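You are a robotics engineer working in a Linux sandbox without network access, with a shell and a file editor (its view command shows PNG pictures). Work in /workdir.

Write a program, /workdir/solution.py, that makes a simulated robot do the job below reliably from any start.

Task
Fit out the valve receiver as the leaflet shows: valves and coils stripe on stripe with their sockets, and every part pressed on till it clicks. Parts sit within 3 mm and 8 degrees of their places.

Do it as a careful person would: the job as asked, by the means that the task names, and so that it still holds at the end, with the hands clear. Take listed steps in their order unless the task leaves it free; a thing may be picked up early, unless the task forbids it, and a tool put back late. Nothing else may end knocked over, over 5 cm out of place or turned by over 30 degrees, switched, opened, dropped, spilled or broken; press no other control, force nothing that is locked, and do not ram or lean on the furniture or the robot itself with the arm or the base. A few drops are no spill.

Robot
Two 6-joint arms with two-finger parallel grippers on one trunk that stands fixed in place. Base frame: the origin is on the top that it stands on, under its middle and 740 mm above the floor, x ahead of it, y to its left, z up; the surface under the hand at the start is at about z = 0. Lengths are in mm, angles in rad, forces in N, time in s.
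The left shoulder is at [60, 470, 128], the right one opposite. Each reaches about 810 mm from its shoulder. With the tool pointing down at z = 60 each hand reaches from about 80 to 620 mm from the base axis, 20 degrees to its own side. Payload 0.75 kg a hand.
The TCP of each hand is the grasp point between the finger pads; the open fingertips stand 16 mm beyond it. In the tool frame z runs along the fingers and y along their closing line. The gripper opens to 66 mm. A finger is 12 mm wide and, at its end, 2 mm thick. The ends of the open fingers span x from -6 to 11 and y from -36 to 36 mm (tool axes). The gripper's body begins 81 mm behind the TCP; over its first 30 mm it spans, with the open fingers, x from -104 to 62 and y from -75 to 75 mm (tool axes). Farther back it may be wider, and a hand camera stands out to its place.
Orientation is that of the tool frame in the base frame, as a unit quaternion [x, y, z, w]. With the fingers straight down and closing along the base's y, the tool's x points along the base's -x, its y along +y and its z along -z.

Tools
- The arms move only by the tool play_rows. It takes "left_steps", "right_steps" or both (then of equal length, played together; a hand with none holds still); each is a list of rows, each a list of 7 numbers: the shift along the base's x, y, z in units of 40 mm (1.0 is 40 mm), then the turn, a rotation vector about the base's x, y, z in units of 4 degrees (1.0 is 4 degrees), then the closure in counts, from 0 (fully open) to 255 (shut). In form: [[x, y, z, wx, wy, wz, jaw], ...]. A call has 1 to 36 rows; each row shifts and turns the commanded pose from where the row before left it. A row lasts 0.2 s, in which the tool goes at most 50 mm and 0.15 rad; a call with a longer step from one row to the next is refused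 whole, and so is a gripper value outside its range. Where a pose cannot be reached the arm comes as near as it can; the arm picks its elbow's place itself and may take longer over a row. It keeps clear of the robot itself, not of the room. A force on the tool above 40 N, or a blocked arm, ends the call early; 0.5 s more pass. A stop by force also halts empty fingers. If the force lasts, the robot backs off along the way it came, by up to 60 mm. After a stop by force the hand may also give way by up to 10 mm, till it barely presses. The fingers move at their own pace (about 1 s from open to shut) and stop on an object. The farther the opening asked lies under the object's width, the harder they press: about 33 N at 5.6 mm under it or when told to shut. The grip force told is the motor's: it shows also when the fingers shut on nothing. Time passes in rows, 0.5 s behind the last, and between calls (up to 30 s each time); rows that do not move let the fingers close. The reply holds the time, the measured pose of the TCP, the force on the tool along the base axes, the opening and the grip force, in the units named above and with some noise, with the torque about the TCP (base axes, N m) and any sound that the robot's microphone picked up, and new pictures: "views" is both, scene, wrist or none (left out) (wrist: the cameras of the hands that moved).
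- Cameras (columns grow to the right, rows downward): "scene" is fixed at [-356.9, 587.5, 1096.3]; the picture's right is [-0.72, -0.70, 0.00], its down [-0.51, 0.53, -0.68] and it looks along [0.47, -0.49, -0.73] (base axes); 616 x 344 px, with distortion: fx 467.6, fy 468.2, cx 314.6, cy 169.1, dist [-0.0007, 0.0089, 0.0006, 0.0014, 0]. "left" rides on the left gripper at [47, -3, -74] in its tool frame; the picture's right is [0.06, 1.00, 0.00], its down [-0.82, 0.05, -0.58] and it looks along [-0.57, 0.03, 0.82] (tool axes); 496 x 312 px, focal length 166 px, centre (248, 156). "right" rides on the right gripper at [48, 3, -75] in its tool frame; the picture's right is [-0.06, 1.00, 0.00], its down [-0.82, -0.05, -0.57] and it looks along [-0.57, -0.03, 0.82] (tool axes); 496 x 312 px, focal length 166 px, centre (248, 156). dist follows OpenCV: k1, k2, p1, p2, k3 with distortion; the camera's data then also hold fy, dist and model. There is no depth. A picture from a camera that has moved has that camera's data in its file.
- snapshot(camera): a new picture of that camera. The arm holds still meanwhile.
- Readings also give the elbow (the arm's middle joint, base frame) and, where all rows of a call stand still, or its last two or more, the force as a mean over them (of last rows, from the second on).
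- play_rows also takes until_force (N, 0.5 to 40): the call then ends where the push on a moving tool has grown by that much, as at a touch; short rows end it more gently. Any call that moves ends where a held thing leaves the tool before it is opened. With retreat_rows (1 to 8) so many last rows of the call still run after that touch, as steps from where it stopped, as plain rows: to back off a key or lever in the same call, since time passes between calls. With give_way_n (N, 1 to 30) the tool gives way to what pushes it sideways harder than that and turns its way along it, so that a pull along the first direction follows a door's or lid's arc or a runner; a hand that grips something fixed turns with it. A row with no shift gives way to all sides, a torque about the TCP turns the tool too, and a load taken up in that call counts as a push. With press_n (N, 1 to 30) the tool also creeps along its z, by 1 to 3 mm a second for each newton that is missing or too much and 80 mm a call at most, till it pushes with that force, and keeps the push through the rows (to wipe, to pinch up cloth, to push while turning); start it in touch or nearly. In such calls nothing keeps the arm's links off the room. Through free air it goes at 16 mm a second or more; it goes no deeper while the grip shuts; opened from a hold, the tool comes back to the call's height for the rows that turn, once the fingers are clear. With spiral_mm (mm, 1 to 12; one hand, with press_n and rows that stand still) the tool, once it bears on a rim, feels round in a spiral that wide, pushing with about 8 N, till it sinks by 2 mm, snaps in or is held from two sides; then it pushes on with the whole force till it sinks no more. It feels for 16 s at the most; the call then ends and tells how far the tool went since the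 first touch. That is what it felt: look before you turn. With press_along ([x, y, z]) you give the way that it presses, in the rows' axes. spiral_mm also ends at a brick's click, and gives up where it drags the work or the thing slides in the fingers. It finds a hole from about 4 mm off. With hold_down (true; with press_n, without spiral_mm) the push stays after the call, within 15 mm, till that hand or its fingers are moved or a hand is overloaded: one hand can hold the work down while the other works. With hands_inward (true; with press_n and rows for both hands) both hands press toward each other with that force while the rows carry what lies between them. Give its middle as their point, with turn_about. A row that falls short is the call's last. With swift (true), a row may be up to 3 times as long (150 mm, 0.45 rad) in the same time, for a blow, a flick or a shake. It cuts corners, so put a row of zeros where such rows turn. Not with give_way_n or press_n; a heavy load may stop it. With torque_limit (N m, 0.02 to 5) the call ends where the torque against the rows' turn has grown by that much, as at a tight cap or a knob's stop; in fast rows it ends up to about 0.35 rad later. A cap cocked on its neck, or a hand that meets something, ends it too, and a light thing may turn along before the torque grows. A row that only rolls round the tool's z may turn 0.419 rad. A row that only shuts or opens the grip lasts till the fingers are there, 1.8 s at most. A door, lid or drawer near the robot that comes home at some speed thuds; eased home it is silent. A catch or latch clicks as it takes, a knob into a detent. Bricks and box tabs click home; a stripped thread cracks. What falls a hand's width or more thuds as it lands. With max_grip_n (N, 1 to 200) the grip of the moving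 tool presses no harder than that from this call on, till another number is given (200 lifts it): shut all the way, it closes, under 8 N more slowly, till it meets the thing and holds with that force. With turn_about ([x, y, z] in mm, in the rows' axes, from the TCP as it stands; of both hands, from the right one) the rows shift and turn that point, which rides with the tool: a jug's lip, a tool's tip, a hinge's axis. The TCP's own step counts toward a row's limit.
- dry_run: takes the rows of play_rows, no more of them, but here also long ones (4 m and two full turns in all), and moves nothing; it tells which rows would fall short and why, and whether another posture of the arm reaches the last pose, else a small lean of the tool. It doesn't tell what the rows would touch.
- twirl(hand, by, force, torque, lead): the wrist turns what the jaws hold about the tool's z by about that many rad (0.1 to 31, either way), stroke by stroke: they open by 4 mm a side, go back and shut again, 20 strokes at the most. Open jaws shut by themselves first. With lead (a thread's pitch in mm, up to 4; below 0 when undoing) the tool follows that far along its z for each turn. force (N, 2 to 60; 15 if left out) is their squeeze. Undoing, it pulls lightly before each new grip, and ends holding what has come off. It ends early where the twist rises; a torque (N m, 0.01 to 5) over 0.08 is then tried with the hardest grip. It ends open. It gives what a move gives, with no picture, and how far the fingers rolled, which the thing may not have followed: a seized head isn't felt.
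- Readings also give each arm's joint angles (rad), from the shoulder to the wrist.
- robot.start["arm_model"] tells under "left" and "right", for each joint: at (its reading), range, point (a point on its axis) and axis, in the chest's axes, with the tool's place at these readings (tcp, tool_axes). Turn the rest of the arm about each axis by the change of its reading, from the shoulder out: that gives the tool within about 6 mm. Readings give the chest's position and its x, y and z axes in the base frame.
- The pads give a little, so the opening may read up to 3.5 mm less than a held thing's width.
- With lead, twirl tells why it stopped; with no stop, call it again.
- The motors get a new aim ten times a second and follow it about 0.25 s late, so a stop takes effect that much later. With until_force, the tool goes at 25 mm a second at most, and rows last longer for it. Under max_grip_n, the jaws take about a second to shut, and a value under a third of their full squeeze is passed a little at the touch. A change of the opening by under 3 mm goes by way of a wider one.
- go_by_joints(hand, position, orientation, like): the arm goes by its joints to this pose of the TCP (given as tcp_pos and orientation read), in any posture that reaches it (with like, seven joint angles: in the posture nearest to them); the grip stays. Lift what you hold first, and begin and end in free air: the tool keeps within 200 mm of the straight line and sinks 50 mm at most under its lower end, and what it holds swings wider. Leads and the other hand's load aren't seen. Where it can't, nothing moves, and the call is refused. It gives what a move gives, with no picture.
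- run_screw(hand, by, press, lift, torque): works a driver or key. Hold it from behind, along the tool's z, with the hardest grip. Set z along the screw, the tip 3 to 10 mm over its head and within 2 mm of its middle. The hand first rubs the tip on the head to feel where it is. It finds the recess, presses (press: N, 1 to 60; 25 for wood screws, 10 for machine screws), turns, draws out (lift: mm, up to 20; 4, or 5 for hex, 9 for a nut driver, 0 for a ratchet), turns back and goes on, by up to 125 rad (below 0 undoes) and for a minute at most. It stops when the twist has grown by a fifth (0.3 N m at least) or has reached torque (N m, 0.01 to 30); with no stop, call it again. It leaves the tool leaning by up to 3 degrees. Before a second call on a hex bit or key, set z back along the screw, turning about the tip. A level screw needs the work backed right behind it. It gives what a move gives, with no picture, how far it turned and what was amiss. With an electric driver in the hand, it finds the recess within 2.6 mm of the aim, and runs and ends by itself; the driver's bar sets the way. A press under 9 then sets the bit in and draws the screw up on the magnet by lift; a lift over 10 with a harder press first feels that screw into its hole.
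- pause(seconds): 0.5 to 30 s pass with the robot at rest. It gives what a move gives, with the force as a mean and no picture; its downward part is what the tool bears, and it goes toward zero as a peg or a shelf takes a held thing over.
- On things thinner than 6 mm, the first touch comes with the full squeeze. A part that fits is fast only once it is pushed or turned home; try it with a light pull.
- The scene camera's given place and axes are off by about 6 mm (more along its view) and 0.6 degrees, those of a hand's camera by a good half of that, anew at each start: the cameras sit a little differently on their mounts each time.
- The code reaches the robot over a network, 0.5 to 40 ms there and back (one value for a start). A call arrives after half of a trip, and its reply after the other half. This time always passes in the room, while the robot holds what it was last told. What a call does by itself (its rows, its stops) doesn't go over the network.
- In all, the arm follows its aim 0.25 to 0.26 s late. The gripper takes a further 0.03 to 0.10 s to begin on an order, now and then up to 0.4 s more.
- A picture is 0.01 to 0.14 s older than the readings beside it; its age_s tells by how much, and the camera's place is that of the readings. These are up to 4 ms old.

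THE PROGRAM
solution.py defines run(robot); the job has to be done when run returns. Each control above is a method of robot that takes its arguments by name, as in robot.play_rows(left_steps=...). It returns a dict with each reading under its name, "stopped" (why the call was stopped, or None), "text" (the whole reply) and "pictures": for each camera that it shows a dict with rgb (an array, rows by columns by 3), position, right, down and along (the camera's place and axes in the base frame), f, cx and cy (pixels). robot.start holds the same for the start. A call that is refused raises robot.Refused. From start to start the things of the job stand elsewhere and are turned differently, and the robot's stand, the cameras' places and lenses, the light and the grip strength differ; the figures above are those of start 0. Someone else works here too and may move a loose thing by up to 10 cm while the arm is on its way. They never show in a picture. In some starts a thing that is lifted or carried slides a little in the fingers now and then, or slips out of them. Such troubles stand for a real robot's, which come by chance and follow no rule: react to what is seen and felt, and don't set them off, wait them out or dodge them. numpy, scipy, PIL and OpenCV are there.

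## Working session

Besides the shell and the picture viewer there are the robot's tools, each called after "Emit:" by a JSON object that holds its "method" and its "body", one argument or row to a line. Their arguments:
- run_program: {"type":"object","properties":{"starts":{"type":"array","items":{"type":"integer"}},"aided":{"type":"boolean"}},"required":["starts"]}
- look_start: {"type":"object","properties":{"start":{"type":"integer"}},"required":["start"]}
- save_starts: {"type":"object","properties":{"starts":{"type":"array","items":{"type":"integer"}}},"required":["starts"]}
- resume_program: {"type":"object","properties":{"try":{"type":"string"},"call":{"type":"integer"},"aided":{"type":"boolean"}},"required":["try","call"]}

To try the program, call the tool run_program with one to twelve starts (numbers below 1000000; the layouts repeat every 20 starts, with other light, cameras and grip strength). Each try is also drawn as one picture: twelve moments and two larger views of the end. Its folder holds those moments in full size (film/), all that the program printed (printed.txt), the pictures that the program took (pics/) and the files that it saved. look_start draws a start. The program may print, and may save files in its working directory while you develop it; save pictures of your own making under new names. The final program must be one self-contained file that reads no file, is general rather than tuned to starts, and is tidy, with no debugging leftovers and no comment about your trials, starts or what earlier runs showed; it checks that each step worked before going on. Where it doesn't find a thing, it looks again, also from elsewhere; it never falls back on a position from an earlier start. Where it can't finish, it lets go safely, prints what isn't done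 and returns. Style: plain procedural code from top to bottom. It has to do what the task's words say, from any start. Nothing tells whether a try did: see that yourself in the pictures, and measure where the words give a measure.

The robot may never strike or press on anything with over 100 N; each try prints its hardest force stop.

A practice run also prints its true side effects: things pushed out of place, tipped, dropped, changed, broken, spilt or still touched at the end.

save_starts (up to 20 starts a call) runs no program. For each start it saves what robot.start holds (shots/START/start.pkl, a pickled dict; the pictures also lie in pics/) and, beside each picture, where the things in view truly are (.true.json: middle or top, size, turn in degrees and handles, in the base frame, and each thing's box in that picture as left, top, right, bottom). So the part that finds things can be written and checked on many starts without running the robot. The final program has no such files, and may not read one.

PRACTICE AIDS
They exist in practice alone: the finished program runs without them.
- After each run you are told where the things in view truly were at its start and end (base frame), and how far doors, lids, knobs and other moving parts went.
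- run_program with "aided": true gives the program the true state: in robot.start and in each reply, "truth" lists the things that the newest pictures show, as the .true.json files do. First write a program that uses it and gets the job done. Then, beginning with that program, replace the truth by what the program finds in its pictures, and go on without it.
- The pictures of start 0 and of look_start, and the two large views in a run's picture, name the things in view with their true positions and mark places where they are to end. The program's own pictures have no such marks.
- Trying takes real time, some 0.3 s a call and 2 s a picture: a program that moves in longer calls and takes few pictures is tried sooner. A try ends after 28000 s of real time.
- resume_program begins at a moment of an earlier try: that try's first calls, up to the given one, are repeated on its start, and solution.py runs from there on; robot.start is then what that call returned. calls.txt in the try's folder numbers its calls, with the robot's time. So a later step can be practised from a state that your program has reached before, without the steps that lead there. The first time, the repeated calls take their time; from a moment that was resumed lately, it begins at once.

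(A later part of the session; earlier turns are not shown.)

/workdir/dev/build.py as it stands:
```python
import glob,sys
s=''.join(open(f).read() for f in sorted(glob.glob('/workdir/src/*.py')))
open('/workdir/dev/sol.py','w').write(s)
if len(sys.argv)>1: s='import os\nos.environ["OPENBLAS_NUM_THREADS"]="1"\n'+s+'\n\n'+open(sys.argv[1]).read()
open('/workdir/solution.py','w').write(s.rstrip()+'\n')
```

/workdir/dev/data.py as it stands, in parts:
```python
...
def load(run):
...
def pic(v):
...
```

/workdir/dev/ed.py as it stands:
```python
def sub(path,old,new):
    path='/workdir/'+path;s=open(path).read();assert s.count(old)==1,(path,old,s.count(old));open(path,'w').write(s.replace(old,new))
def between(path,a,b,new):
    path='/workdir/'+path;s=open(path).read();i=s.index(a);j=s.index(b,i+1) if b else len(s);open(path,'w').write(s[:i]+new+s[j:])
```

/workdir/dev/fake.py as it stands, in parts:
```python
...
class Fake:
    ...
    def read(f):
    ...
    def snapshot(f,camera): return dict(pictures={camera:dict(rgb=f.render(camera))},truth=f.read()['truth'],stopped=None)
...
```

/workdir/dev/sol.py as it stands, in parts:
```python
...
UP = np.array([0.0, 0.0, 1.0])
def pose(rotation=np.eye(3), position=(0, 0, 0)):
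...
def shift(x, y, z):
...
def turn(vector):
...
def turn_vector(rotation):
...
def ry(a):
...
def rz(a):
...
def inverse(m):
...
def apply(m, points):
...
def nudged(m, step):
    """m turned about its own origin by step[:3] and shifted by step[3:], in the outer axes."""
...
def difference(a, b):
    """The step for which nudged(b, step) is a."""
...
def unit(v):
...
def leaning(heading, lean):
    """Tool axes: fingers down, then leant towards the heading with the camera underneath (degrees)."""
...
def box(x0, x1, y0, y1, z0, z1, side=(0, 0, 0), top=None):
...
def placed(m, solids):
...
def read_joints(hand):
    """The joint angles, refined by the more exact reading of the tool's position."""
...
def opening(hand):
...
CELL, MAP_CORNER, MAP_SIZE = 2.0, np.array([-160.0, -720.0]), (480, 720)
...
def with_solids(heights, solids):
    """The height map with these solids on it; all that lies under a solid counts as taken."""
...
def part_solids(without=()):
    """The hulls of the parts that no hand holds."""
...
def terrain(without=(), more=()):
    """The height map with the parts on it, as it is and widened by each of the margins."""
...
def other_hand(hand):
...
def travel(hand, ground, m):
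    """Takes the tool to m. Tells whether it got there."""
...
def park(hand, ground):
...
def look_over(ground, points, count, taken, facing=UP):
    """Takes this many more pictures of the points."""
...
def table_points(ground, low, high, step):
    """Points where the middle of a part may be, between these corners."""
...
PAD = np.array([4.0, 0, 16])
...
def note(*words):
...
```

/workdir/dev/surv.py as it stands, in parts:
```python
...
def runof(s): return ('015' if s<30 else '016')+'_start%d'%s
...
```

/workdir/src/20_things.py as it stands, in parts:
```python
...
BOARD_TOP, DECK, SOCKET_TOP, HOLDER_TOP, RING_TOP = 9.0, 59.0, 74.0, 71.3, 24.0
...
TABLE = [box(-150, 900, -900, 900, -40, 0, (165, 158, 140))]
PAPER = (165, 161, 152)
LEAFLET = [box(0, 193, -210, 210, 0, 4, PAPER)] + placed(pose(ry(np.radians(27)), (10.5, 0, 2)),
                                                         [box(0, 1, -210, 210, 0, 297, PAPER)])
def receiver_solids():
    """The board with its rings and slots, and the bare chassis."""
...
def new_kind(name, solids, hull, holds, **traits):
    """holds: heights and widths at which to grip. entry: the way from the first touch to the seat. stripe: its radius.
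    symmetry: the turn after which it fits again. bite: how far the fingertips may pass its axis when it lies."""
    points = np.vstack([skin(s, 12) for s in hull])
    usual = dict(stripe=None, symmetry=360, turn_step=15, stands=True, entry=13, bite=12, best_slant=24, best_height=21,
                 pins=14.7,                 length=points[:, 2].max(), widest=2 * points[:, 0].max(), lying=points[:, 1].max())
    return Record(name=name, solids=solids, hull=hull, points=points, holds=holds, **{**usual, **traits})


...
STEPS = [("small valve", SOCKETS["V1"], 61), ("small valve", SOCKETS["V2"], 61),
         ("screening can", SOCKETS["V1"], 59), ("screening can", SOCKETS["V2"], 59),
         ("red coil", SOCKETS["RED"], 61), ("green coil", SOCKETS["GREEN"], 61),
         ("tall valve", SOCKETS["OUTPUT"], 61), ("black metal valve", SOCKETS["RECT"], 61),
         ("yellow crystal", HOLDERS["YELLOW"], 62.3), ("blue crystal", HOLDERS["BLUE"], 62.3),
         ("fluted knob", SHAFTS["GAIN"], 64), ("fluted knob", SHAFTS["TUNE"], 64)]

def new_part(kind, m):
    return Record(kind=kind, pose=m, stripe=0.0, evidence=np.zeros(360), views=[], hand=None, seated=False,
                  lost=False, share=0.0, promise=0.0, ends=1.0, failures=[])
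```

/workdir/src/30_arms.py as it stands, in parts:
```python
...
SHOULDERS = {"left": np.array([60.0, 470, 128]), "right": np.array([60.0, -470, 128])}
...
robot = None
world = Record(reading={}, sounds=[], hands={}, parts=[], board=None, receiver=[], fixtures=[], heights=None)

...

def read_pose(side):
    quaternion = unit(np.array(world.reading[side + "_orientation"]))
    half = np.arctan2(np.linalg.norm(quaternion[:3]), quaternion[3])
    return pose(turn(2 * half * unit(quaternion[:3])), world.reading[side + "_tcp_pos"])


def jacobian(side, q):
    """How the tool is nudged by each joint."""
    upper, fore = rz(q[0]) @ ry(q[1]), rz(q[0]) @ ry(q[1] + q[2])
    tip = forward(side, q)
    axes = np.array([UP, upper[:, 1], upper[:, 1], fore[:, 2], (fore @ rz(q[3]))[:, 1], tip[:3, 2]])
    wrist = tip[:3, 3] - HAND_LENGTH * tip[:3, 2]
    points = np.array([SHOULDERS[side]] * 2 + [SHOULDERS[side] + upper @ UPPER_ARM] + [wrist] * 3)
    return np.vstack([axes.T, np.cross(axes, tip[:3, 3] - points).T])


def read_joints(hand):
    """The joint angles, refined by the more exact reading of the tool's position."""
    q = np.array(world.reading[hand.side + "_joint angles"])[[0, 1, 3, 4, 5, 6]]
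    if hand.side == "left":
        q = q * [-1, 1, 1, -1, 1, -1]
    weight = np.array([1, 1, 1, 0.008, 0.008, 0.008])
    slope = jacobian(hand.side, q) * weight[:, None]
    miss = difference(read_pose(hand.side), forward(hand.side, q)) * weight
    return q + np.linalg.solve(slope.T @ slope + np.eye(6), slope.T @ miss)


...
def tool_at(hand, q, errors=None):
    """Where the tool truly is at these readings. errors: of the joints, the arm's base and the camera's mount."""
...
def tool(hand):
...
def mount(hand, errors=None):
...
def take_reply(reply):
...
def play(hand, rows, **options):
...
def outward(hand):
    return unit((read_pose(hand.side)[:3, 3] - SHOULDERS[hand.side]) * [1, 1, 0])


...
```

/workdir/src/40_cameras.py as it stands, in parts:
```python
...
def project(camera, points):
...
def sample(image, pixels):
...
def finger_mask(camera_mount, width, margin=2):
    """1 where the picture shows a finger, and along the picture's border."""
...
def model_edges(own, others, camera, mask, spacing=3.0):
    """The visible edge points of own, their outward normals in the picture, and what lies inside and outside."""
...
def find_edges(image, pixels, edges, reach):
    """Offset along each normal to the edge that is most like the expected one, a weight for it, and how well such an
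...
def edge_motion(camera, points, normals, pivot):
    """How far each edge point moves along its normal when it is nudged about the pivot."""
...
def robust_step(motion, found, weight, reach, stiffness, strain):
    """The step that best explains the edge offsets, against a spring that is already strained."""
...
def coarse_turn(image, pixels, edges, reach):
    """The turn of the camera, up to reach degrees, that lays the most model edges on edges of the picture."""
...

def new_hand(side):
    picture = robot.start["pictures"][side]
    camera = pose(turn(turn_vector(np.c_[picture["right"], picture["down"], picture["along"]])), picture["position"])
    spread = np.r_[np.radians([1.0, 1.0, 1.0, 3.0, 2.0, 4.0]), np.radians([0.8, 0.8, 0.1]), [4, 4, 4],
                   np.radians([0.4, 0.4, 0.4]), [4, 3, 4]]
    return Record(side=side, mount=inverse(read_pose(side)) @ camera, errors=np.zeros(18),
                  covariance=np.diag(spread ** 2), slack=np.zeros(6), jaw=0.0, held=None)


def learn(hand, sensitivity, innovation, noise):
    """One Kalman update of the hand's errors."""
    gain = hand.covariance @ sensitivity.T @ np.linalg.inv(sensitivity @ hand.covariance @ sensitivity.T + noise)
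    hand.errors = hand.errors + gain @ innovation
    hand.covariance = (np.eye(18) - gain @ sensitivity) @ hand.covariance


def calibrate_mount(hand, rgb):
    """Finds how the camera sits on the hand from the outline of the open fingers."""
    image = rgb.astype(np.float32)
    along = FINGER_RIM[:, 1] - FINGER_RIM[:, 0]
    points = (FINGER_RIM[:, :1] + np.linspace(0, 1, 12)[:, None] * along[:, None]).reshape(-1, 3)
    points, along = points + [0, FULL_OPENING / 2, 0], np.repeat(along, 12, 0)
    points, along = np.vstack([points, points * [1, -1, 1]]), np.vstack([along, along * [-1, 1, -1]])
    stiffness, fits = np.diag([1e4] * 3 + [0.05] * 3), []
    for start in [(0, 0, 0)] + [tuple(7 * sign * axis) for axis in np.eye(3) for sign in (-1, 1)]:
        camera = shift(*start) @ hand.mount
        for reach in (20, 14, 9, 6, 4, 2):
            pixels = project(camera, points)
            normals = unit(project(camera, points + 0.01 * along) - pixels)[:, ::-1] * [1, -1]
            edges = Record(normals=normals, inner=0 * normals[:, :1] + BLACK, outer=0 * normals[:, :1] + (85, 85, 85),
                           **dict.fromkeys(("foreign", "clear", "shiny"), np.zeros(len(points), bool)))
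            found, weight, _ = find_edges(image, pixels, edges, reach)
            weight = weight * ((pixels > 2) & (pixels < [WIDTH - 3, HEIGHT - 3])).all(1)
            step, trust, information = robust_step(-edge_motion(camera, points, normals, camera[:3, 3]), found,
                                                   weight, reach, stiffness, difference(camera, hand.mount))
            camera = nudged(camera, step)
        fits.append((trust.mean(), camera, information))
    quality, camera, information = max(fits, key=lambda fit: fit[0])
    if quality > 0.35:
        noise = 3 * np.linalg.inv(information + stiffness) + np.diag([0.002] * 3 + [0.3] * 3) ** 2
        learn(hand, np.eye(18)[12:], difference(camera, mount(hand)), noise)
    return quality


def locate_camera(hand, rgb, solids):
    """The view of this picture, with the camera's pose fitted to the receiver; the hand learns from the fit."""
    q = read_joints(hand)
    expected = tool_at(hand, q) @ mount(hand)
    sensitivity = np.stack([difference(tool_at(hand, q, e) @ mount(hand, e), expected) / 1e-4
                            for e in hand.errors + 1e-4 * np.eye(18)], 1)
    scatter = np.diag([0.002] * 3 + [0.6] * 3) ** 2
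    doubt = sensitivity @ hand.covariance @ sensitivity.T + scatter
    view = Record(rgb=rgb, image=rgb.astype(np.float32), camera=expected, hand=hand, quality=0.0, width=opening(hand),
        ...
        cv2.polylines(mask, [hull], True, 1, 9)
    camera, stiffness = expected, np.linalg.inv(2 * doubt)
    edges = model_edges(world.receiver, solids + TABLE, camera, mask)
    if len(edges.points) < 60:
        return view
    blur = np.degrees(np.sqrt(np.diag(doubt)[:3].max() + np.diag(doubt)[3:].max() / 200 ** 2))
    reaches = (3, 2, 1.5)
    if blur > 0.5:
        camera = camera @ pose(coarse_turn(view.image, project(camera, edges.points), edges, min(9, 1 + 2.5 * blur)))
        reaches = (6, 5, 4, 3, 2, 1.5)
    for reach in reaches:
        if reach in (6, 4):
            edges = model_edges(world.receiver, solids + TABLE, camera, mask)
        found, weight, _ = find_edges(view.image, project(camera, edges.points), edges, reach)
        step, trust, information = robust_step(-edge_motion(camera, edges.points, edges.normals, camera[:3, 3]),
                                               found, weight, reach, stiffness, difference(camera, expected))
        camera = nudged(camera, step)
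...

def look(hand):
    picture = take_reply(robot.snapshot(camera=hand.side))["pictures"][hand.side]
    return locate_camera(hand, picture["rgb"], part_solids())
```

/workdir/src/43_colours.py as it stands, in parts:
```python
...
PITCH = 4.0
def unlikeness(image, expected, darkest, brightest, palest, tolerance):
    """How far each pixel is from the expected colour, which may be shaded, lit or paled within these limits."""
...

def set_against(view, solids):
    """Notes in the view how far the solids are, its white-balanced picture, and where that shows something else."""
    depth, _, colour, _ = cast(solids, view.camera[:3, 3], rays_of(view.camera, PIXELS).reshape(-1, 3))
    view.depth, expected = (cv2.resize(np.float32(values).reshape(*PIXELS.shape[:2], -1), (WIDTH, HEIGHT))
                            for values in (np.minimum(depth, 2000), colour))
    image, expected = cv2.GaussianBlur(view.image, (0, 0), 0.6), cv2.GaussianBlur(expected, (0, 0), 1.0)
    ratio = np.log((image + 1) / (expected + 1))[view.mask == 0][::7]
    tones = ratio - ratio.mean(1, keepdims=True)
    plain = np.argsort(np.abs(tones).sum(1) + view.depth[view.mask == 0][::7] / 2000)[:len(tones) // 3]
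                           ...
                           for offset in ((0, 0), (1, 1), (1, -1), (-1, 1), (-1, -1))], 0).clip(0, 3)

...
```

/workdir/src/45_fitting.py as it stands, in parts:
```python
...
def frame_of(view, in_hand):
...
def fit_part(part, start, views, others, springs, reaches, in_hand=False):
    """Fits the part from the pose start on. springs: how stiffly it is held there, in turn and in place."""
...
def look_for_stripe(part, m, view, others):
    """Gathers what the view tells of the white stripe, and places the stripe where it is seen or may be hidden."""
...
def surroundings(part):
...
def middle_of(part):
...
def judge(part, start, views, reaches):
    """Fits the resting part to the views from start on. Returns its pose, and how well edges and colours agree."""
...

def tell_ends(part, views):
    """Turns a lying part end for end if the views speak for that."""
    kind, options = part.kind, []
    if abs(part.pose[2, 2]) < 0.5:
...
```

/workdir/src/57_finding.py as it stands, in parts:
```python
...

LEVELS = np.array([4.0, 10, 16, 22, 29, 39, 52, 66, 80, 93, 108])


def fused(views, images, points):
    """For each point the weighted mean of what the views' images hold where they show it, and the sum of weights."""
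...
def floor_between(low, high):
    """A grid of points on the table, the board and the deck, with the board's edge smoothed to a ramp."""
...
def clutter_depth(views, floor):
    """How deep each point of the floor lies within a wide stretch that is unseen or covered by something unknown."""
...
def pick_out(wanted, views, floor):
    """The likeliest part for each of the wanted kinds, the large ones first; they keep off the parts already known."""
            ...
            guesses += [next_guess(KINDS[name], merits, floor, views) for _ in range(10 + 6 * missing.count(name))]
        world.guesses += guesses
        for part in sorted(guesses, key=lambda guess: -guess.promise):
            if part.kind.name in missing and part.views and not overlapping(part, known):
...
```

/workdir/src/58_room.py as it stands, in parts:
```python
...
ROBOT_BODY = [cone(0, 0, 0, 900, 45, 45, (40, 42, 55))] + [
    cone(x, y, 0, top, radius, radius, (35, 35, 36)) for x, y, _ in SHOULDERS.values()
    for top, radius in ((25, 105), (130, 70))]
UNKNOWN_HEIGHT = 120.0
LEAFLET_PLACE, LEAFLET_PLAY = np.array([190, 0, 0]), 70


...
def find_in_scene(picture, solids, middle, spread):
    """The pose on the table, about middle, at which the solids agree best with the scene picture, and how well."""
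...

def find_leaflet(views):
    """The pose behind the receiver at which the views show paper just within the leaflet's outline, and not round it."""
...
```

```bash
cd /workdir; grep -n "find_in_scene" dev/t_scene.py | head -3; cat > /tmp/e.py <<'E'
import sys;sys.path.insert(0,'/workdir/dev')
from ed import *
sub('src/30_arms.py','world = Record(reading={}, sounds=[], hands={}, parts=[], board=None, receiver=[], fixtures=[], heights=None)',
 'world = Record(reading={}, sounds=[], hands={}, parts=[], missing=[name for name, _, _ in STEPS], board=None,\n               receiver=[], fixtures=[], heights=None)')
sub('src/20_things.py',' pins=14.7,                 length',' pins=14.7, length')
between('src/20_things.py','def new_part',None,'''def new_part(kind, m):
    """evidence: for a stripe at each degree round it. promise, ends: how sure its pose is, and which end is which."""
    return Record(kind=kind, pose=m, stripe=0.0, evidence=np.zeros(360), views=[], hand=None, seated=False,
                  lost=False, trusted=False, promise=0.0, ends=0.0, failures=[])


''')
sub('src/40_cameras.py','np.radians([0.8, 0.8, 0.1]), [4, 4, 4],','np.radians([0.8, 0.8, 1.0]), [16, 16, 4],')
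sub('src/40_cameras.py','min(9, 1 + 2.5 * blur)','min(13, 1 + 2.2 * blur)')
sub('src/40_cameras.py','''    return locate_camera(hand, picture["rgb"], part_solids())
''','''    view = locate_camera(hand, picture["rgb"], part_solids())
    set_against(view)
    return view

''')
sub('src/43_colours.py','''def set_against(view, solids):
    """Notes in the view how far the solids are, its white-balanced picture, and where that shows something else."""
''','''def set_against(view):
    """Notes in the view how far the fixed things are, its white-balanced picture, and where that shows others."""
    solids = world.receiver + world.fixtures + TABLE
    solids += [s for part in world.parts if part.seated for s in placed(part.pose, part.kind.solids)]
''')
sub('src/57_finding.py','        world.guesses += guesses\n','')
sub('src/57_finding.py','''                tell_ends(part, views)
    return found
''','''                tell_ends(part, part.views, views)
    return found


def wary_terrain():
    """The terrain for travel while parts may stand anywhere."""
    ground = terrain()
    ground[..., 1:] = np.maximum(ground[..., 1:], UNKNOWN_HEIGHT)
    return ground


def survey(low, high, count, taken=()):
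    """This many more views of the table between these corners."""
    ground = wary_terrain()
    points = table_points(ground, low, high, np.sqrt(np.prod(high - low) / 450))
    points[::5, 2] += 60
    return look_over(ground, points, count, list(taken))


def look_closer(parts, taken):
    """More views of these parts, and into the ends of those that are cans."""
    ends = np.array([apply(part.pose, UP * height) for part in parts for height in (0, part.kind.length)])
    facing = [sign * part.pose[:3, 2] if part.kind.pins == 0 and lies(part.pose) else UP
              for part in parts for sign in (-1, 1)]
    return look_over(wary_terrain(), ends + 3 * np.array(facing), min(len(parts) + 1, 6), taken, np.array(facing))


def take_in(views, low, high):
    """Adds the missing parts that the views show between these corners, looking again where they leave a doubt."""
    floor = floor_between(low, high)
    for enough in (0.62, 0.56, 0.5, 0.42):
        found = pick_out(world.missing, views, floor)
        note("picked", [(p.kind.name, middle_of(p), p.promise, p.ends) for p in found])
        for part in found:
            if part.promise > enough and part.ends > enough - 0.47:
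                world.parts.append(part)
                world.missing.remove(part.kind.name)
                for view in part.views if part.kind.stripe else ():
                    look_for_stripe(part, part.pose, view, surroundings(part))
        doubtful = [part for part in found if part.promise > 0.35 and not any(part is known for known in world.parts)]
        if not world.missing or enough < 0.45:
            return
        views = views + (look_closer(doubtful, views) if doubtful else [])
        if sum(part.promise > 0.5 for part in doubtful) < len(world.missing):
            views = views + survey(low, high, 2, views)


def work_area():
    return world.board[:2, 3] - WORK_AREA, world.board[:2, 3] + WORK_AREA


def search_everywhere():
    take_in(survey(*work_area(), 16), *work_area())


def find_lost():
    """Looks for each part that was not where it should be: first near there, then everywhere."""
    for part in [part for part in world.parts if part.lost]:
        world.parts = [other for other in world.parts if other is not part]
        others, place, known = world.missing, middle_of(part), len(world.parts)
        note("LOST", part.kind.name, place)
        world.missing = [part.kind.name]
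        take_in(survey(place[:2] - 140, place[:2] + 140, 5), place[:2] - 150, place[:2] + 150)
        if world.missing:
            search_everywhere()
        for found in world.parts[known:]:
            if np.linalg.norm(middle_of(found) - place) < 10:
                found.trusted, found.failures = True, part.failures
        world.missing += others


''')
sub('src/57_finding.py','LEVELS = np.array([4.0, 10, 16, 22, 29, 39, 52, 66, 80, 93, 108])\n','LEVELS = np.array([4.0, 10, 16, 22, 29, 39, 52, 66, 80, 93, 108])\nWORK_AREA, UNKNOWN_HEIGHT = np.array([300, 410]), 120.0\n')
between('src/45_fitting.py','def tell_ends',None,'''def lies(m):
    return np.abs(m[..., 2, 2]) < 0.6


def end_for_end(kind):
    return pose(ry(np.pi), UP * (kind.length + kind.pins))


def tell_ends(part, views, all_views):
    """Weighs what the views tell of which end of a lying part is which, and turns it round if they speak for that."""
    kind, options = part.kind, []
    if not lies(part.pose):
        part.ends = 1.0
        return
    for start in (part.pose, part.pose @ end_for_end(kind)):
        m, promise = judge(part, start, views, (4, 3, 2, 1.5))
        sign = mouth_sign if kind.pins == 0 else pin_sign if kind.turn_step == 90 else lambda *_: 0
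        options.append((promise + 0.2 * sum(sign(m, view) for view in all_views), m, promise))
    margin = part.ends + options[0][0] - options[1][0]
    _, part.pose, part.promise = options[int(margin < 0)]
    part.ends, part.evidence = abs(margin), part.evidence * (margin >= 0)


def see_part(part, view):
    """Refines the pose of a resting part by one more view. Tells whether the view shows it there."""
    m, promise = max((judge(part, part.pose, [view], reaches) for reaches in ((4, 3, 2, 1.5), (10, 7, 5, 3, 2, 1.5))),
                     key=lambda fit: fit[1])
    note("promise", promise)
    if promise < 0.36:
        return False
    moved = np.linalg.norm(apply(m, UP * part.kind.length / 2) - middle_of(part)) > 4
    part.views = [view] if moved else part.views[-2:] + [view]
    part.pose, part.promise = judge(part, m, part.views, (2, 1.5))
    if part.ends < 0.4:
        tell_ends(part, [view], [view])
    if part.kind.stripe:
        part.evidence *= 1 - moved
        look_for_stripe(part, part.pose, view, surroundings(part))
    return True


def fit_grip(hand, start, view):
    """The held part's pose in the tool's frame, fitted from start on, and the share of its edges that the view shows."""
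    springs = (2000, 30, 600, 0.02, 0.3, 0.02)
    m, shares = fit_part(hand.held, start, [view], surroundings(hand.held), springs, (8, 6, 4, 3, 2, 1.5), True)
    return m, shares[0]


def see_grip(hand, view):
    """Finds how the part lies in the fingers, where it may have swung or slid. Tells whether the view shows it."""
    part, fits = hand.held, []
    for pivot, slip in ((0, 0), (0, 7), (0, -7), (0.25, 0), (-0.25, 0), (0, 14), (0, -14), (0.5, 0), (-0.5, 0)):
        start = shift(*PAD) @ pose(ry(pivot)) @ shift(*-PAD) @ hand.grip @ shift(0, 0, -slip)
        fits.append(fit_grip(hand, start, view))
        if fits[0][1] > 0.6:
            break
    m, share = max(fits, key=lambda fit: fit[1] + 0.05 * (fit is fits[0]))
    note("share", share, fits[0][1])
    if share > 0.3:
        hand.grip = m
    if part.kind.stripe:
        part.evidence *= 0.3
        look_for_stripe(part, frame_of(view, True) @ hand.grip, view, surroundings(part))
    return share > 0.3


''')
s=open('/workdir/src/58_room.py').read()
s=s.replace('UNKNOWN_HEIGHT = 120.0\n','').replace('LEAFLET_PLACE, LEAFLET_PLAY = np.array([190, 0, 0]), 70\n','''OUT_OF_BOUNDS = [box(745, 900, -900, 900, 0, 400), box(-200, 900, -900, -660, 0, 400), box(-200, 900, 660, 900, 0, 400)]
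BEHIND_BOARD = np.array([190, 0, 0])
''')
s=s[:s.index('def find_leaflet')].rstrip()+'''


def leaflet_steps(m, play=(0, 0)):
    """The leaflet at m as a flight of steps for the height map, with this much play forwards and sideways."""
    return placed(m, [box(-play[0], 193, -210 - play[1], 210 + play[1], 0, 4)] + [
        box(8 + 0.51 * z - play[0], 193, -210 - play[1], 210 + play[1], 0, z + 8) for z in range(0, 262, 8)])


def find_leaflet(views):
    """The pose behind the receiver at which the views show paper just within the leaflet's outline and not round it."""
    sides = [apply(LEAFLET[1].pose, [(0, y * sign, z) for z in range(-140, -20, 10) for sign in (-1, 1)])
             for y in (203, 217)]
    inside, outside = (np.vstack([rim, [(x, y, 3) for y in range(-200, 201, 20)]]) for rim, x in zip(sides, (6, -7)))
    places = BEHIND_BOARD + np.dstack(np.meshgrid(np.arange(-30, 31, 3), np.arange(-80, 81, 4), [0])).reshape(-1, 3)
    poses = (world.board @ pose(rz(np.radians([-2, 0, 2]))[:, None], places)).reshape(-1, 4, 4)
    paper = [np.exp(-unlikeness(view.balanced, np.array(PAPER), 0.75, 1.45, 1, 0.04))[..., None] for view in views]
    scores = fused(views, paper, apply(poses, inside))[0] - fused(views, paper, apply(poses, outside))[0]
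    return poses[scores.mean((1, 2)).argmax()]


def map_room(leaflet_solids, clutter=np.zeros(MAP_SIZE, np.float32)):
    world.heights = with_solids(clutter, world.receiver + ROBOT_BODY + OUT_OF_BOUNDS + leaflet_solids)


def clutter_heights(views):
    """How high the things may be that lie round the board, or that may lie where the views do not reach."""
    floor = floor_between(MAP_CORNER, MAP_CORNER + CELL * np.array(MAP_SIZE))
    heights = np.clip(1.8 * (clutter_depth(views, floor) - PITCH), 0, UNKNOWN_HEIGHT) * (floor[..., 2] < BOARD_TOP / 2)
    return cv2.resize(np.float32(heights), MAP_SIZE[::-1])


def meet_receiver(hand):
    """Looks at the receiver until two views agree on it, which calibrates the arm. Tells whether they did."""
    side, agreed = np.sign(SHOULDERS[hand.side][1]), 0
    unlearnt, ground = (hand.errors, hand.covariance), wary_terrain()
    park(other_hand(hand), ground)
    for x, y, z, heading, lean in ((-80, 10, 250, 0, 0), (-20, 120, 230, -50, -10), (-120, -30, 220, 10, 12),
                                   (-40, 60, 280, -20, -15), (-100, 110, 240, -35, 5)):
        if travel(hand, ground, world.board @ pose(leaning(heading * side, lean), (x, y * side, z))):
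            quality = look(hand).quality
            note("meet", hand.side, quality)
            agreed = agreed + 1 if quality > 0.38 else 0
            if not agreed:
                hand.errors, hand.covariance = unlearnt
            if agreed == 2:
                return True
    return False


def get_to_know_the_place():
    """Finds the receiver, calibrates the arms on it, and finds what lies round it. Tells whether that worked."""
    picture = robot.start["pictures"]["scene"]
    for attempt in range(3):
        world.board = find_in_scene(picture, receiver_solids(), (380, 0), 200)[1]
        world.receiver = placed(world.board, receiver_solids())
        map_room(leaflet_steps(world.board @ shift(*BEHIND_BOARD), (30, 80)))
        for side in SHOULDERS:
            world.hands[side] = new_hand(side)
        if all(meet_receiver(hand) for hand in world.hands.values()):
            break
        for hand in world.hands.values():
            park(hand, wary_terrain())
        picture = robot.snapshot(camera="scene")["pictures"]["scene"]
    else:
        return False
    views = survey(*work_area(), 18)
    for view in views:
        view.camera = tool_at(view.hand, view.joints) @ mount(view.hand)
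        set_against(view)
    leaflet = find_leaflet(views)
    world.fixtures = placed(leaflet, LEAFLET) + ROBOT_BODY
    for view in views:
        set_against(view)
    map_room(leaflet_steps(leaflet, (3, 8)), clutter_heights(views))
    take_in(views, *work_area())
    return True


'''
open('/workdir/src/58_room.py','w').write(s)
between('src/40_cameras.py','def new_hand','def learn','''def new_hand(side):
    picture = robot.start["pictures"][side]
    camera = pose(turn(turn_vector(np.c_[picture["right"], picture["down"], picture["along"]])), picture["position"])
    spread = np.r_[np.radians([1.0, 1.0, 1.0, 3.0, 2.0, 4.0]), np.radians([0.8, 0.8, 1.0]), [16, 16, 4],
                   np.radians([0.4, 0.4, 0.4]), [4, 3, 4]]
    hand = Record(side=side, mount=inverse(tool_pose(robot.start, side)) @ camera, errors=np.zeros(18),
                  covariance=np.diag(spread ** 2), slack=np.zeros(6), jaw=0.0, held=None)
    calibrate_mount(hand, picture["rgb"])
    return hand


''')
between('src/30_arms.py','def read_pose','def jacobian','''def tool_pose(reading, side):
    quaternion = unit(np.array(reading[side + "_orientation"]))
    half = np.arctan2(np.linalg.norm(quaternion[:3]), quaternion[3])
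    return pose(turn(2 * half * unit(quaternion[:3])), reading[side + "_tcp_pos"])


''')
sub('src/30_arms.py','difference(read_pose(hand.side),','difference(tool_pose(world.reading, hand.side),')
sub('src/30_arms.py','unit((read_pose(hand.side)[:3, 3] -','unit((tool(hand)[:3, 3] -')
sub('src/40_cameras.py','''        learn(hand, np.eye(18)[12:], difference(camera, mount(hand)), noise)
    return quality
''','''        learn(hand, np.eye(18)[12:], difference(camera, mount(hand)), noise)
''')
E
python3 /tmp/e.py; python3 dev/build.py; cat > dev/t_meet.py <<'E'
from surv import *
import time
cv2.setNumThreads(1)
for s in range(20+int(sys.argv[1]),40,2):
    st=start(s);S.robot=S.Record(start=st);S.take_reply(st);sc,b=S.find_in_scene(st['pictures']['scene'],S.receiver_solids(),(380,0),200)
    S.world.board=b;S.world.receiver=S.placed(b,S.receiver_solids());L=load(runof(s));cams=pickle.load(open(f'/workdir/runs/{runof(s)}/cams.pkl','rb'));out=[]
    T=b@S.inverse(S.shift(374,-64,0))
    for side in S.SHOULDERS:
        P=np.array([(374+x,-64+y,59) for x in(-80,0,80) for y in(-140,-70,0,70,140)],float)
        I=[i for i,d in enumerate(L) if d['side']==side];I.sort(key=lambda i:-(1-S.sample(S.finger_mask(L[i]['mount'],66),S.project(cams[i],P))).sum()+np.linalg.norm(cams[i][:3,3]-P.mean(0))/100)
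        for i in I[:2]:
            h=S.new_hand(side);d=pic(L[i]);S.read_joints=lambda h:d['joints'];t0=time.time();v=S.locate_camera(h,d['rgb'],[]);e=S.difference(v.camera,T@cams[i])
            out.append('%.2f/%.2f %3.0f %.1f'%(v.quality,d['q'],np.linalg.norm(e[3:]),np.degrees(np.linalg.norm(e[:3]))))
    print(s,'%.2f'%sc,b[:2,3]-[374,-64],' | '.join(out),'%.1fs'%(time.time()-t0),flush=True)
E
cd dev; export OPENBLAS_NUM_THREADS=1; (python3 t_meet.py 0 > /tmp/a.txt 2>&1 &) ; python3 t_meet.py 1 2>&1 | tail -12; sleep 5; tail -12 /tmp/a.txt
```

```text
7:    a,m=find_in_scene(p,receiver_solids(),(380,0),260)
8:    b,l=find_in_scene(p,LEAFLET,apply(m,[200,0,0])[:2],200)
21 0.61 [-4.  4.] 0.43/0.43   1 0.2 | 0.45/0.45   2 0.2 | 0.51/0.51   1 0.2 | 0.47/0.47   3 0.4 1.0s
23 0.63 [2. 8.] 0.36/0.37   3 0.3 | 0.28/0.26   4 0.7 | 0.43/0.42   2 0.2 | 0.38/0.37   1 0.2 1.0s
25 0.58 [ 2. 12.] 0.47/0.47   1 0.1 | 0.36/0.34   3 0.4 | 0.53/0.54   1 0.1 | 0.53/0.52   2 0.3 0.9s
27 0.79 [-8. -2.] 0.45/0.45   2 0.4 | 0.46/0.45   2 0.4 | 0.48/0.48   1 0.4 | 0.42/0.41   1 0.3 1.0s
29 0.59 [-28.  -4.] 0.40/0.39   3 0.4 | 0.40/0.41   1 0.4 | 0.22/0.45  29 1.5 | 0.17/0.47  30 1.2 0.9s
31 0.57 [  8. -14.] 0.34/0.34   2 0.3 | 0.42/0.43   2 0.2 | 0.37/0.36   2 0.3 | 0.30/0.25   7 1.0 0.8s
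33 0.57 [14.  0.] 0.42/0.41   2 0.2 | 0.43/0.43   1 0.1 | 0.48/0.48   2 0.1 | 0.45/0.45   1 0.1 1.0s
35 0.61 [ 2. 12.] 0.39/0.40   2 0.1 | 0.43/0.44   1 0.3 | 0.42/0.42   2 0.1 | 0.47/0.46   2 0.3 0.8s
37 0.50 [-4. -4.] 0.35/0.36   1 0.2 | 0.30/0.30   4 0.5 | 0.47/0.47   1 0.1 | 0.37/0.37   1 0.2 0.9s
39 0.62 [ -2. -22.] 0.18/0.42  23 3.6 | 0.40/0.38   2 0.5 | 0.18/0.42  28 3.8 | 0.43/0.42   1 0.3 1.0s
20 0.61 [-10.   8.] 0.44/0.45   0 0.1 | 0.43/0.41   1 0.3 | 0.35/0.35   2 0.2 | 0.34/0.32   3 0.0 0.9s
22 0.62 [ 8. 14.] 0.38/0.36   1 0.2 | 0.32/0.33   1 0.2 | 0.51/0.50   1 0.1 | 0.49/0.49   2 0.5 0.9s
24 0.59 [  8. -12.] 0.43/0.43   2 0.1 | 0.38/0.39   2 0.1 | 0.45/0.45   1 0.1 | 0.38/0.39   1 0.2 1.1s
26 0.60 [-20.  26.] 0.20/0.33  32 5.0 | 0.31/0.31   3 0.3 | 0.09/0.41  29 2.1 | 0.40/0.44   2 0.2 0.9s
28 0.64 [4. 4.] 0.43/0.43   1 0.2 | 0.40/0.40   2 0.2 | 0.54/0.54   2 0.1 | 0.47/0.48   2 0.3 0.9s
30 0.51 [-20. -10.] 0.42/0.33   3 0.2 | 0.41/0.41   1 0.1 | 0.13/0.42  23 3.7 | 0.11/0.39  28 3.1 1.0s
32 0.58 [14. -4.] 0.43/0.43   0 0.3 | 0.44/0.43   3 0.3 | 0.51/0.51   1 0.2 | 0.41/0.40   2 0.2 0.9s
34 0.59 [ -2. -24.] 0.40/0.40   1 0.2 | 0.44/0.43   3 0.2 | 0.49/0.49   1 0.1 | 0.41/0.41   1 0.2 1.0s
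36 0.66 [2. 0.] 0.43/0.44   1 0.2 | 0.39/0.39   2 0.3 | 0.50/0.49   2 0.4 | 0.41/0.40   2 0.3 1.0s
38 0.53 [-16. -14.] 0.42/0.41   4 0.3 | 0.47/0.47   2 0.4 | 0.34/0.35   2 0.5 | 0.40/0.40   1 0.2 0.9s
```

```bash
cd /workdir; cat > /tmp/e.py <<'E'
import sys;sys.path.insert(0,'/workdir/dev')
from ed import *
between('src/40_cameras.py','def locate_camera','def look(','''def fit_camera(view, camera, doubt, others, mask):
    """Lays the receiver's edges on the view's from this pose of its camera on. Returns how well they lie there, the
    pose, and what the fit tells about it."""
    stiffness, reaches = np.linalg.inv(2 * doubt), (3, 2, 1.5)
    edges = model_edges(world.receiver, others, camera, mask)
    if len(edges.points) < 100:
        return 0.0, camera, stiffness
    blur = np.degrees(np.sqrt(np.diag(doubt)[:3].max() + np.diag(doubt)[3:].max() / 200 ** 2))
    if blur > 0.5:
        camera = camera @ pose(coarse_turn(view.image, project(camera, edges.points), edges, min(11, 1 + 2.5 * blur)))
        reaches = (6, 5, 4, 3, 2, 1.5)
    for reach in reaches:
        if reach in (6, 4):
            edges = model_edges(world.receiver, others, camera, mask)
        found, weight, _ = find_edges(view.image, project(camera, edges.points), edges, reach)
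        step, trust, information = robust_step(-edge_motion(camera, edges.points, edges.normals, camera[:3, 3]),
                                               found, weight, reach, stiffness, difference(camera, view.camera))
        camera = nudged(camera, step)
    return trust.sum() / max(len(trust), 160), camera, information + stiffness


def locate_camera(hand, rgb):
    """The view of this picture, with the camera's pose fitted to the receiver; the hand learns from the fit."""
    q = read_joints(hand)
    expected = tool_at(hand, q) @ mount(hand)
    sensitivity = np.stack([difference(tool_at(hand, q, e) @ mount(hand, e), expected) / 1e-4
                            for e in hand.errors + 1e-4 * np.eye(18)], 1)
    scatter = np.diag([0.002] * 3 + [0.6] * 3) ** 2
    doubt = sensitivity @ hand.covariance @ sensitivity.T + scatter
    view = Record(image=rgb.astype(np.float32), camera=expected, hand=hand, joints=q, mount=mount(hand),
                  mask=finger_mask(mount(hand), opening(hand)))
    mask = view.mask.copy()
    if hand.held:
        pixels = project(mount(hand), apply(hand.grip, hand.held.kind.points))
        hull = cv2.convexHull(np.rint(np.clip(pixels, -3000, 3000)).astype(np.int32))
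        cv2.fillConvexPoly(mask, hull, 1)
        cv2.polylines(mask, [hull], True, 1, 9)
    shifts = np.vstack([[0, 0, 0], rz(np.radians(np.arange(0, 360, 60))) @ [25, 0, 0]])[:7 if doubt[3, 3] > 100 else 1]
    view.quality, camera, information = max((fit_camera(view, start, doubt, part_solids() + TABLE, mask)
                                             for start in pose(position=shifts) @ expected), key=lambda fit: fit[0])
    if view.quality > 0.25:
        view.camera = camera
        learn(hand, sensitivity, difference(camera, expected), scatter + 4 * np.linalg.inv(information))
        view.mount = mount(hand)
    return view


''')
sub('src/40_cameras.py','locate_camera(hand, picture["rgb"], part_solids())','locate_camera(hand, picture["rgb"])')
sub('src/58_room.py','quality > 0.38','quality > 0.28')
sub('src/58_room.py','(380, 0), 200)','(380, 0), 240)')
sub('dev/t_meet.py',"d['rgb'],[])","d['rgb'])")
E
python3 /tmp/e.py; python3 dev/build.py; cd dev; export OPENBLAS_NUM_THREADS=1; (python3 t_meet.py 0 > /tmp/a.txt 2>&1 &) ; python3 t_meet.py 1 2>&1 | tail -12; sleep 15; tail -12 /tmp/a.txt; cat fake.py | cut -c1-220
```

```text
21 0.61 [-4.  4.] 0.43/0.43   1 0.1 | 0.45/0.45   2 0.2 | 0.51/0.51   1 0.2 | 0.48/0.47   2 0.2 3.9s
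23 0.63 [2. 8.] 0.37/0.37   3 0.4 | 0.28/0.26   3 0.6 | 0.43/0.42   2 0.2 | 0.38/0.37   1 0.2 4.0s
25 0.58 [ 2. 12.] 0.47/0.47   1 0.0 | 0.36/0.34   3 0.4 | 0.53/0.54   1 0.1 | 0.53/0.52   2 0.3 3.7s
27 0.79 [-8. -2.] 0.45/0.45   2 0.4 | 0.46/0.45   2 0.4 | 0.49/0.48   1 0.4 | 0.42/0.41   1 0.3 3.7s
29 0.59 [-28.  -4.] 0.40/0.39   3 0.4 | 0.40/0.41   1 0.4 | 0.45/0.45   2 0.3 | 0.47/0.47   0 0.2 4.2s
31 0.57 [  8. -14.] 0.35/0.34   2 0.4 | 0.42/0.43   2 0.2 | 0.37/0.36   2 0.3 | 0.30/0.25   7 1.0 3.5s
33 0.57 [14.  0.] 0.42/0.41   2 0.2 | 0.43/0.43   1 0.1 | 0.49/0.48   2 0.1 | 0.45/0.45   1 0.1 4.3s
35 0.61 [ 2. 12.] 0.39/0.40   2 0.1 | 0.44/0.44   1 0.3 | 0.42/0.42   2 0.1 | 0.47/0.46   2 0.3 3.6s
37 0.50 [-4. -4.] 0.35/0.36   1 0.2 | 0.30/0.30   4 0.5 | 0.47/0.47   1 0.1 | 0.38/0.37   1 0.3 4.2s
39 0.62 [ -2. -22.] 0.43/0.42   2 0.3 | 0.40/0.38   2 0.5 | 0.42/0.42   2 0.2 | 0.43/0.42   1 0.3 4.3s
20 0.61 [-10.   8.] 0.45/0.45   0 0.1 | 0.43/0.41   1 0.3 | 0.35/0.35   2 0.3 | 0.33/0.32   2 0.4 3.7s
22 0.62 [ 8. 14.] 0.38/0.36   1 0.2 | 0.32/0.33   1 0.2 | 0.51/0.50   1 0.1 | 0.49/0.49   2 0.5 3.8s
24 0.59 [  8. -12.] 0.43/0.43   2 0.1 | 0.38/0.39   2 0.1 | 0.45/0.45   1 0.1 | 0.39/0.39   1 0.2 3.8s
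26 0.60 [-20.  26.] 0.33/0.33   1 0.1 | 0.31/0.31   4 0.3 | 0.41/0.41   1 0.2 | 0.44/0.44   3 0.2 3.4s
28 0.64 [4. 4.] 0.43/0.43   1 0.2 | 0.41/0.40   3 0.5 | 0.54/0.54   2 0.1 | 0.47/0.48   2 0.3 3.9s
30 0.51 [-20. -10.] 0.42/0.33   3 0.2 | 0.41/0.41   1 0.2 | 0.42/0.42   2 0.3 | 0.40/0.39   2 0.2 4.2s
32 0.58 [14. -4.] 0.43/0.43   0 0.3 | 0.44/0.43   2 0.3 | 0.51/0.51   1 0.2 | 0.42/0.40   2 0.2 4.3s
34 0.59 [ -2. -24.] 0.40/0.40   1 0.2 | 0.44/0.43   3 0.3 | 0.50/0.49   1 0.1 | 0.41/0.41   1 0.2 4.5s
36 0.66 [2. 0.] 0.43/0.44   1 0.2 | 0.40/0.39   2 0.2 | 0.50/0.49   2 0.4 | 0.41/0.40   2 0.3 4.4s
38 0.53 [-16. -14.] 0.42/0.41   4 0.3 | 0.47/0.47   2 0.3 | 0.35/0.35   2 0.5 | 0.40/0.40   1 0.2 4.2s
# kinematic stand-in for the robot, to catch coding errors: renders with cast()
import sys,pickle,types,os,numpy as np,cv2,json
sys.path.insert(0,'/workdir/dev');import lay
s=int(sys.argv[1]);os.makedirs('/tmp/fake',exist_ok=True);os.chdir('/tmp/fake');os.system('rm -f views*.pkl')
S=types.ModuleType('S');exec(compile(open('/workdir/solution.py').read(),'solution.py','exec'),S.__dict__)
from scipy.spatial.transform import Rotation as Ro
st=pickle.load(open(f'/workdir/shots/{s}/start.pkl','rb'))
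class Fake:
    Refused=Exception
    def __init__(f):
        f.t=0;f.M={h:S.pose(Ro.from_quat(st[h+'_orientation']).as_matrix(),st[h+'_tcp_pos']) for h in S.SHOULDERS};f.w={h:66. for h in f.M};f.held={h:None for h in f.M}
        f.mount={h:S.inverse(f.M[h])@S.pose(Ro.from_matrix(np.c_[p['right'],p['down'],p['along']]).as_matrix(),p['position']) for h in f.M for p in [st['pictures'][h]]}
        f.P=[]
        for t in lay.things(s):
            if t['name'] in S.KINDS:
                k=S.KINDS[t['name']];a=S.rz(np.radians(t['yaw']+90*(t['name']=='tall valve')))@S.rx(np.radians(t['tilt']));f.P.append([k,S.pose(a,np.array(t['centre'])-a[:,2]*k.length/2)])
        f.start=f.read();f.start['pictures']={h:dict(st['pictures'][h],rgb=f.render(h)) for h in f.M};f.start['pictures']['scene']=st['pictures']['scene']
    def render(f,h):
        c=f.M[h]@f.mount[h];px=np.stack(np.meshgrid(np.arange(496.),np.arange(312.)),-1).reshape(-1,2)
        so=S.RECEIVER+S.TABLE+[x for k,m in f.P for x in S.placed(m,k.solids+([S.box(-1.7,1.7,-k.stripe-.4,-k.stripe+1,14.5,28.5,S.WHITE)] if k.stripe else []))]
        im=S.cast(so,c[:3,3],S.rays_of(c,px))[2].reshape(312,496,3);im[S.finger_mask(f.mount[h],f.w[h],0)>0]=30
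        return cv2.GaussianBlur(im,(0,0),.7).astype(np.uint8)
    def read(f):
        r=dict(time=f.t,stopped=None,text='')
        for h,M in f.M.items():
            q=S.backward(h,M)*([-1,1,1,-1,1,-1] if h=='left' else 1)
            r.update({h+'_tcp_pos':M[:3,3].copy(),h+'_orientation':Ro.from_matrix(M[:3,:3]).as_quat(),h+'_gripper_width':f.w[h],h+'_ft_force':[0.,0.,0.],h+'_joint angles':[q[0],q[1],0,*q[2:]]})
        r['truth']=[dict(name=k.name,centre=list(S.apply(m,S.UP*k.length/2).round()),yaw=round(np.degrees(np.arctan2(m[0,2],-m[1,2]) if m[2,2]<.7 else np.arctan2(m[1,0],m[0,0]))),tilt=round(np.degrees(np.arccos(min(m[2,2
        return r
    def snapshot(f,camera): return dict(pictures={camera:dict(rgb=f.render(camera))},truth=f.read()['truth'],stopped=None)
    def play_rows(f,left_steps=None,right_steps=None,turn_about=None,**k):
        heard=None
        for h,rows in(('left',left_steps),('right',right_steps)):
            if rows is None: continue
            assert 1<=len(rows)<=36
            for r in np.array(rows):
                assert np.linalg.norm(r[:3])<=1.25 and np.linalg.norm(r[3:6])*4<=8.6,r
                f.t+=.2;f.M[h]=S.nudged(f.M[h],np.r_[np.radians(r[3:6]*4),r[:3]*40]);w=66*(1-r[6]/255)
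                if f.held[h] and w>f.w[h]: f.held[h]=None
                if not f.held[h] and w<1:
                    for p in f.P:
                        c=S.apply(S.inverse(p[1])@f.M[h],S.PAD)
                        if np.hypot(*c[:2])<14 and 0<c[2]<p[0].length: f.held[h]=(p,S.inverse(f.M[h])@p[1]);f.w[h]=min(p[0].holds,key=lambda x:abs(x[0]-c[2]))[1]-1
                if f.held[h]:
                    p=f.held[h][0];p[1]=f.M[h]@f.held[h][1]
                    for n,xy,z in S.STEPS:
                        if n==p[0].name and np.hypot(*(p[1][:2,3]-xy))<4 and p[1][2,3]<z:
                            f.M[h][2,3]+=z-p[1][2,3];p[1][2,3]=z;heard='snap'
                else: f.w[h]=w
        f.t+=.5;r=f.read()
        if heard: r['heard']=heard
        return r
S.run(Fake())
```

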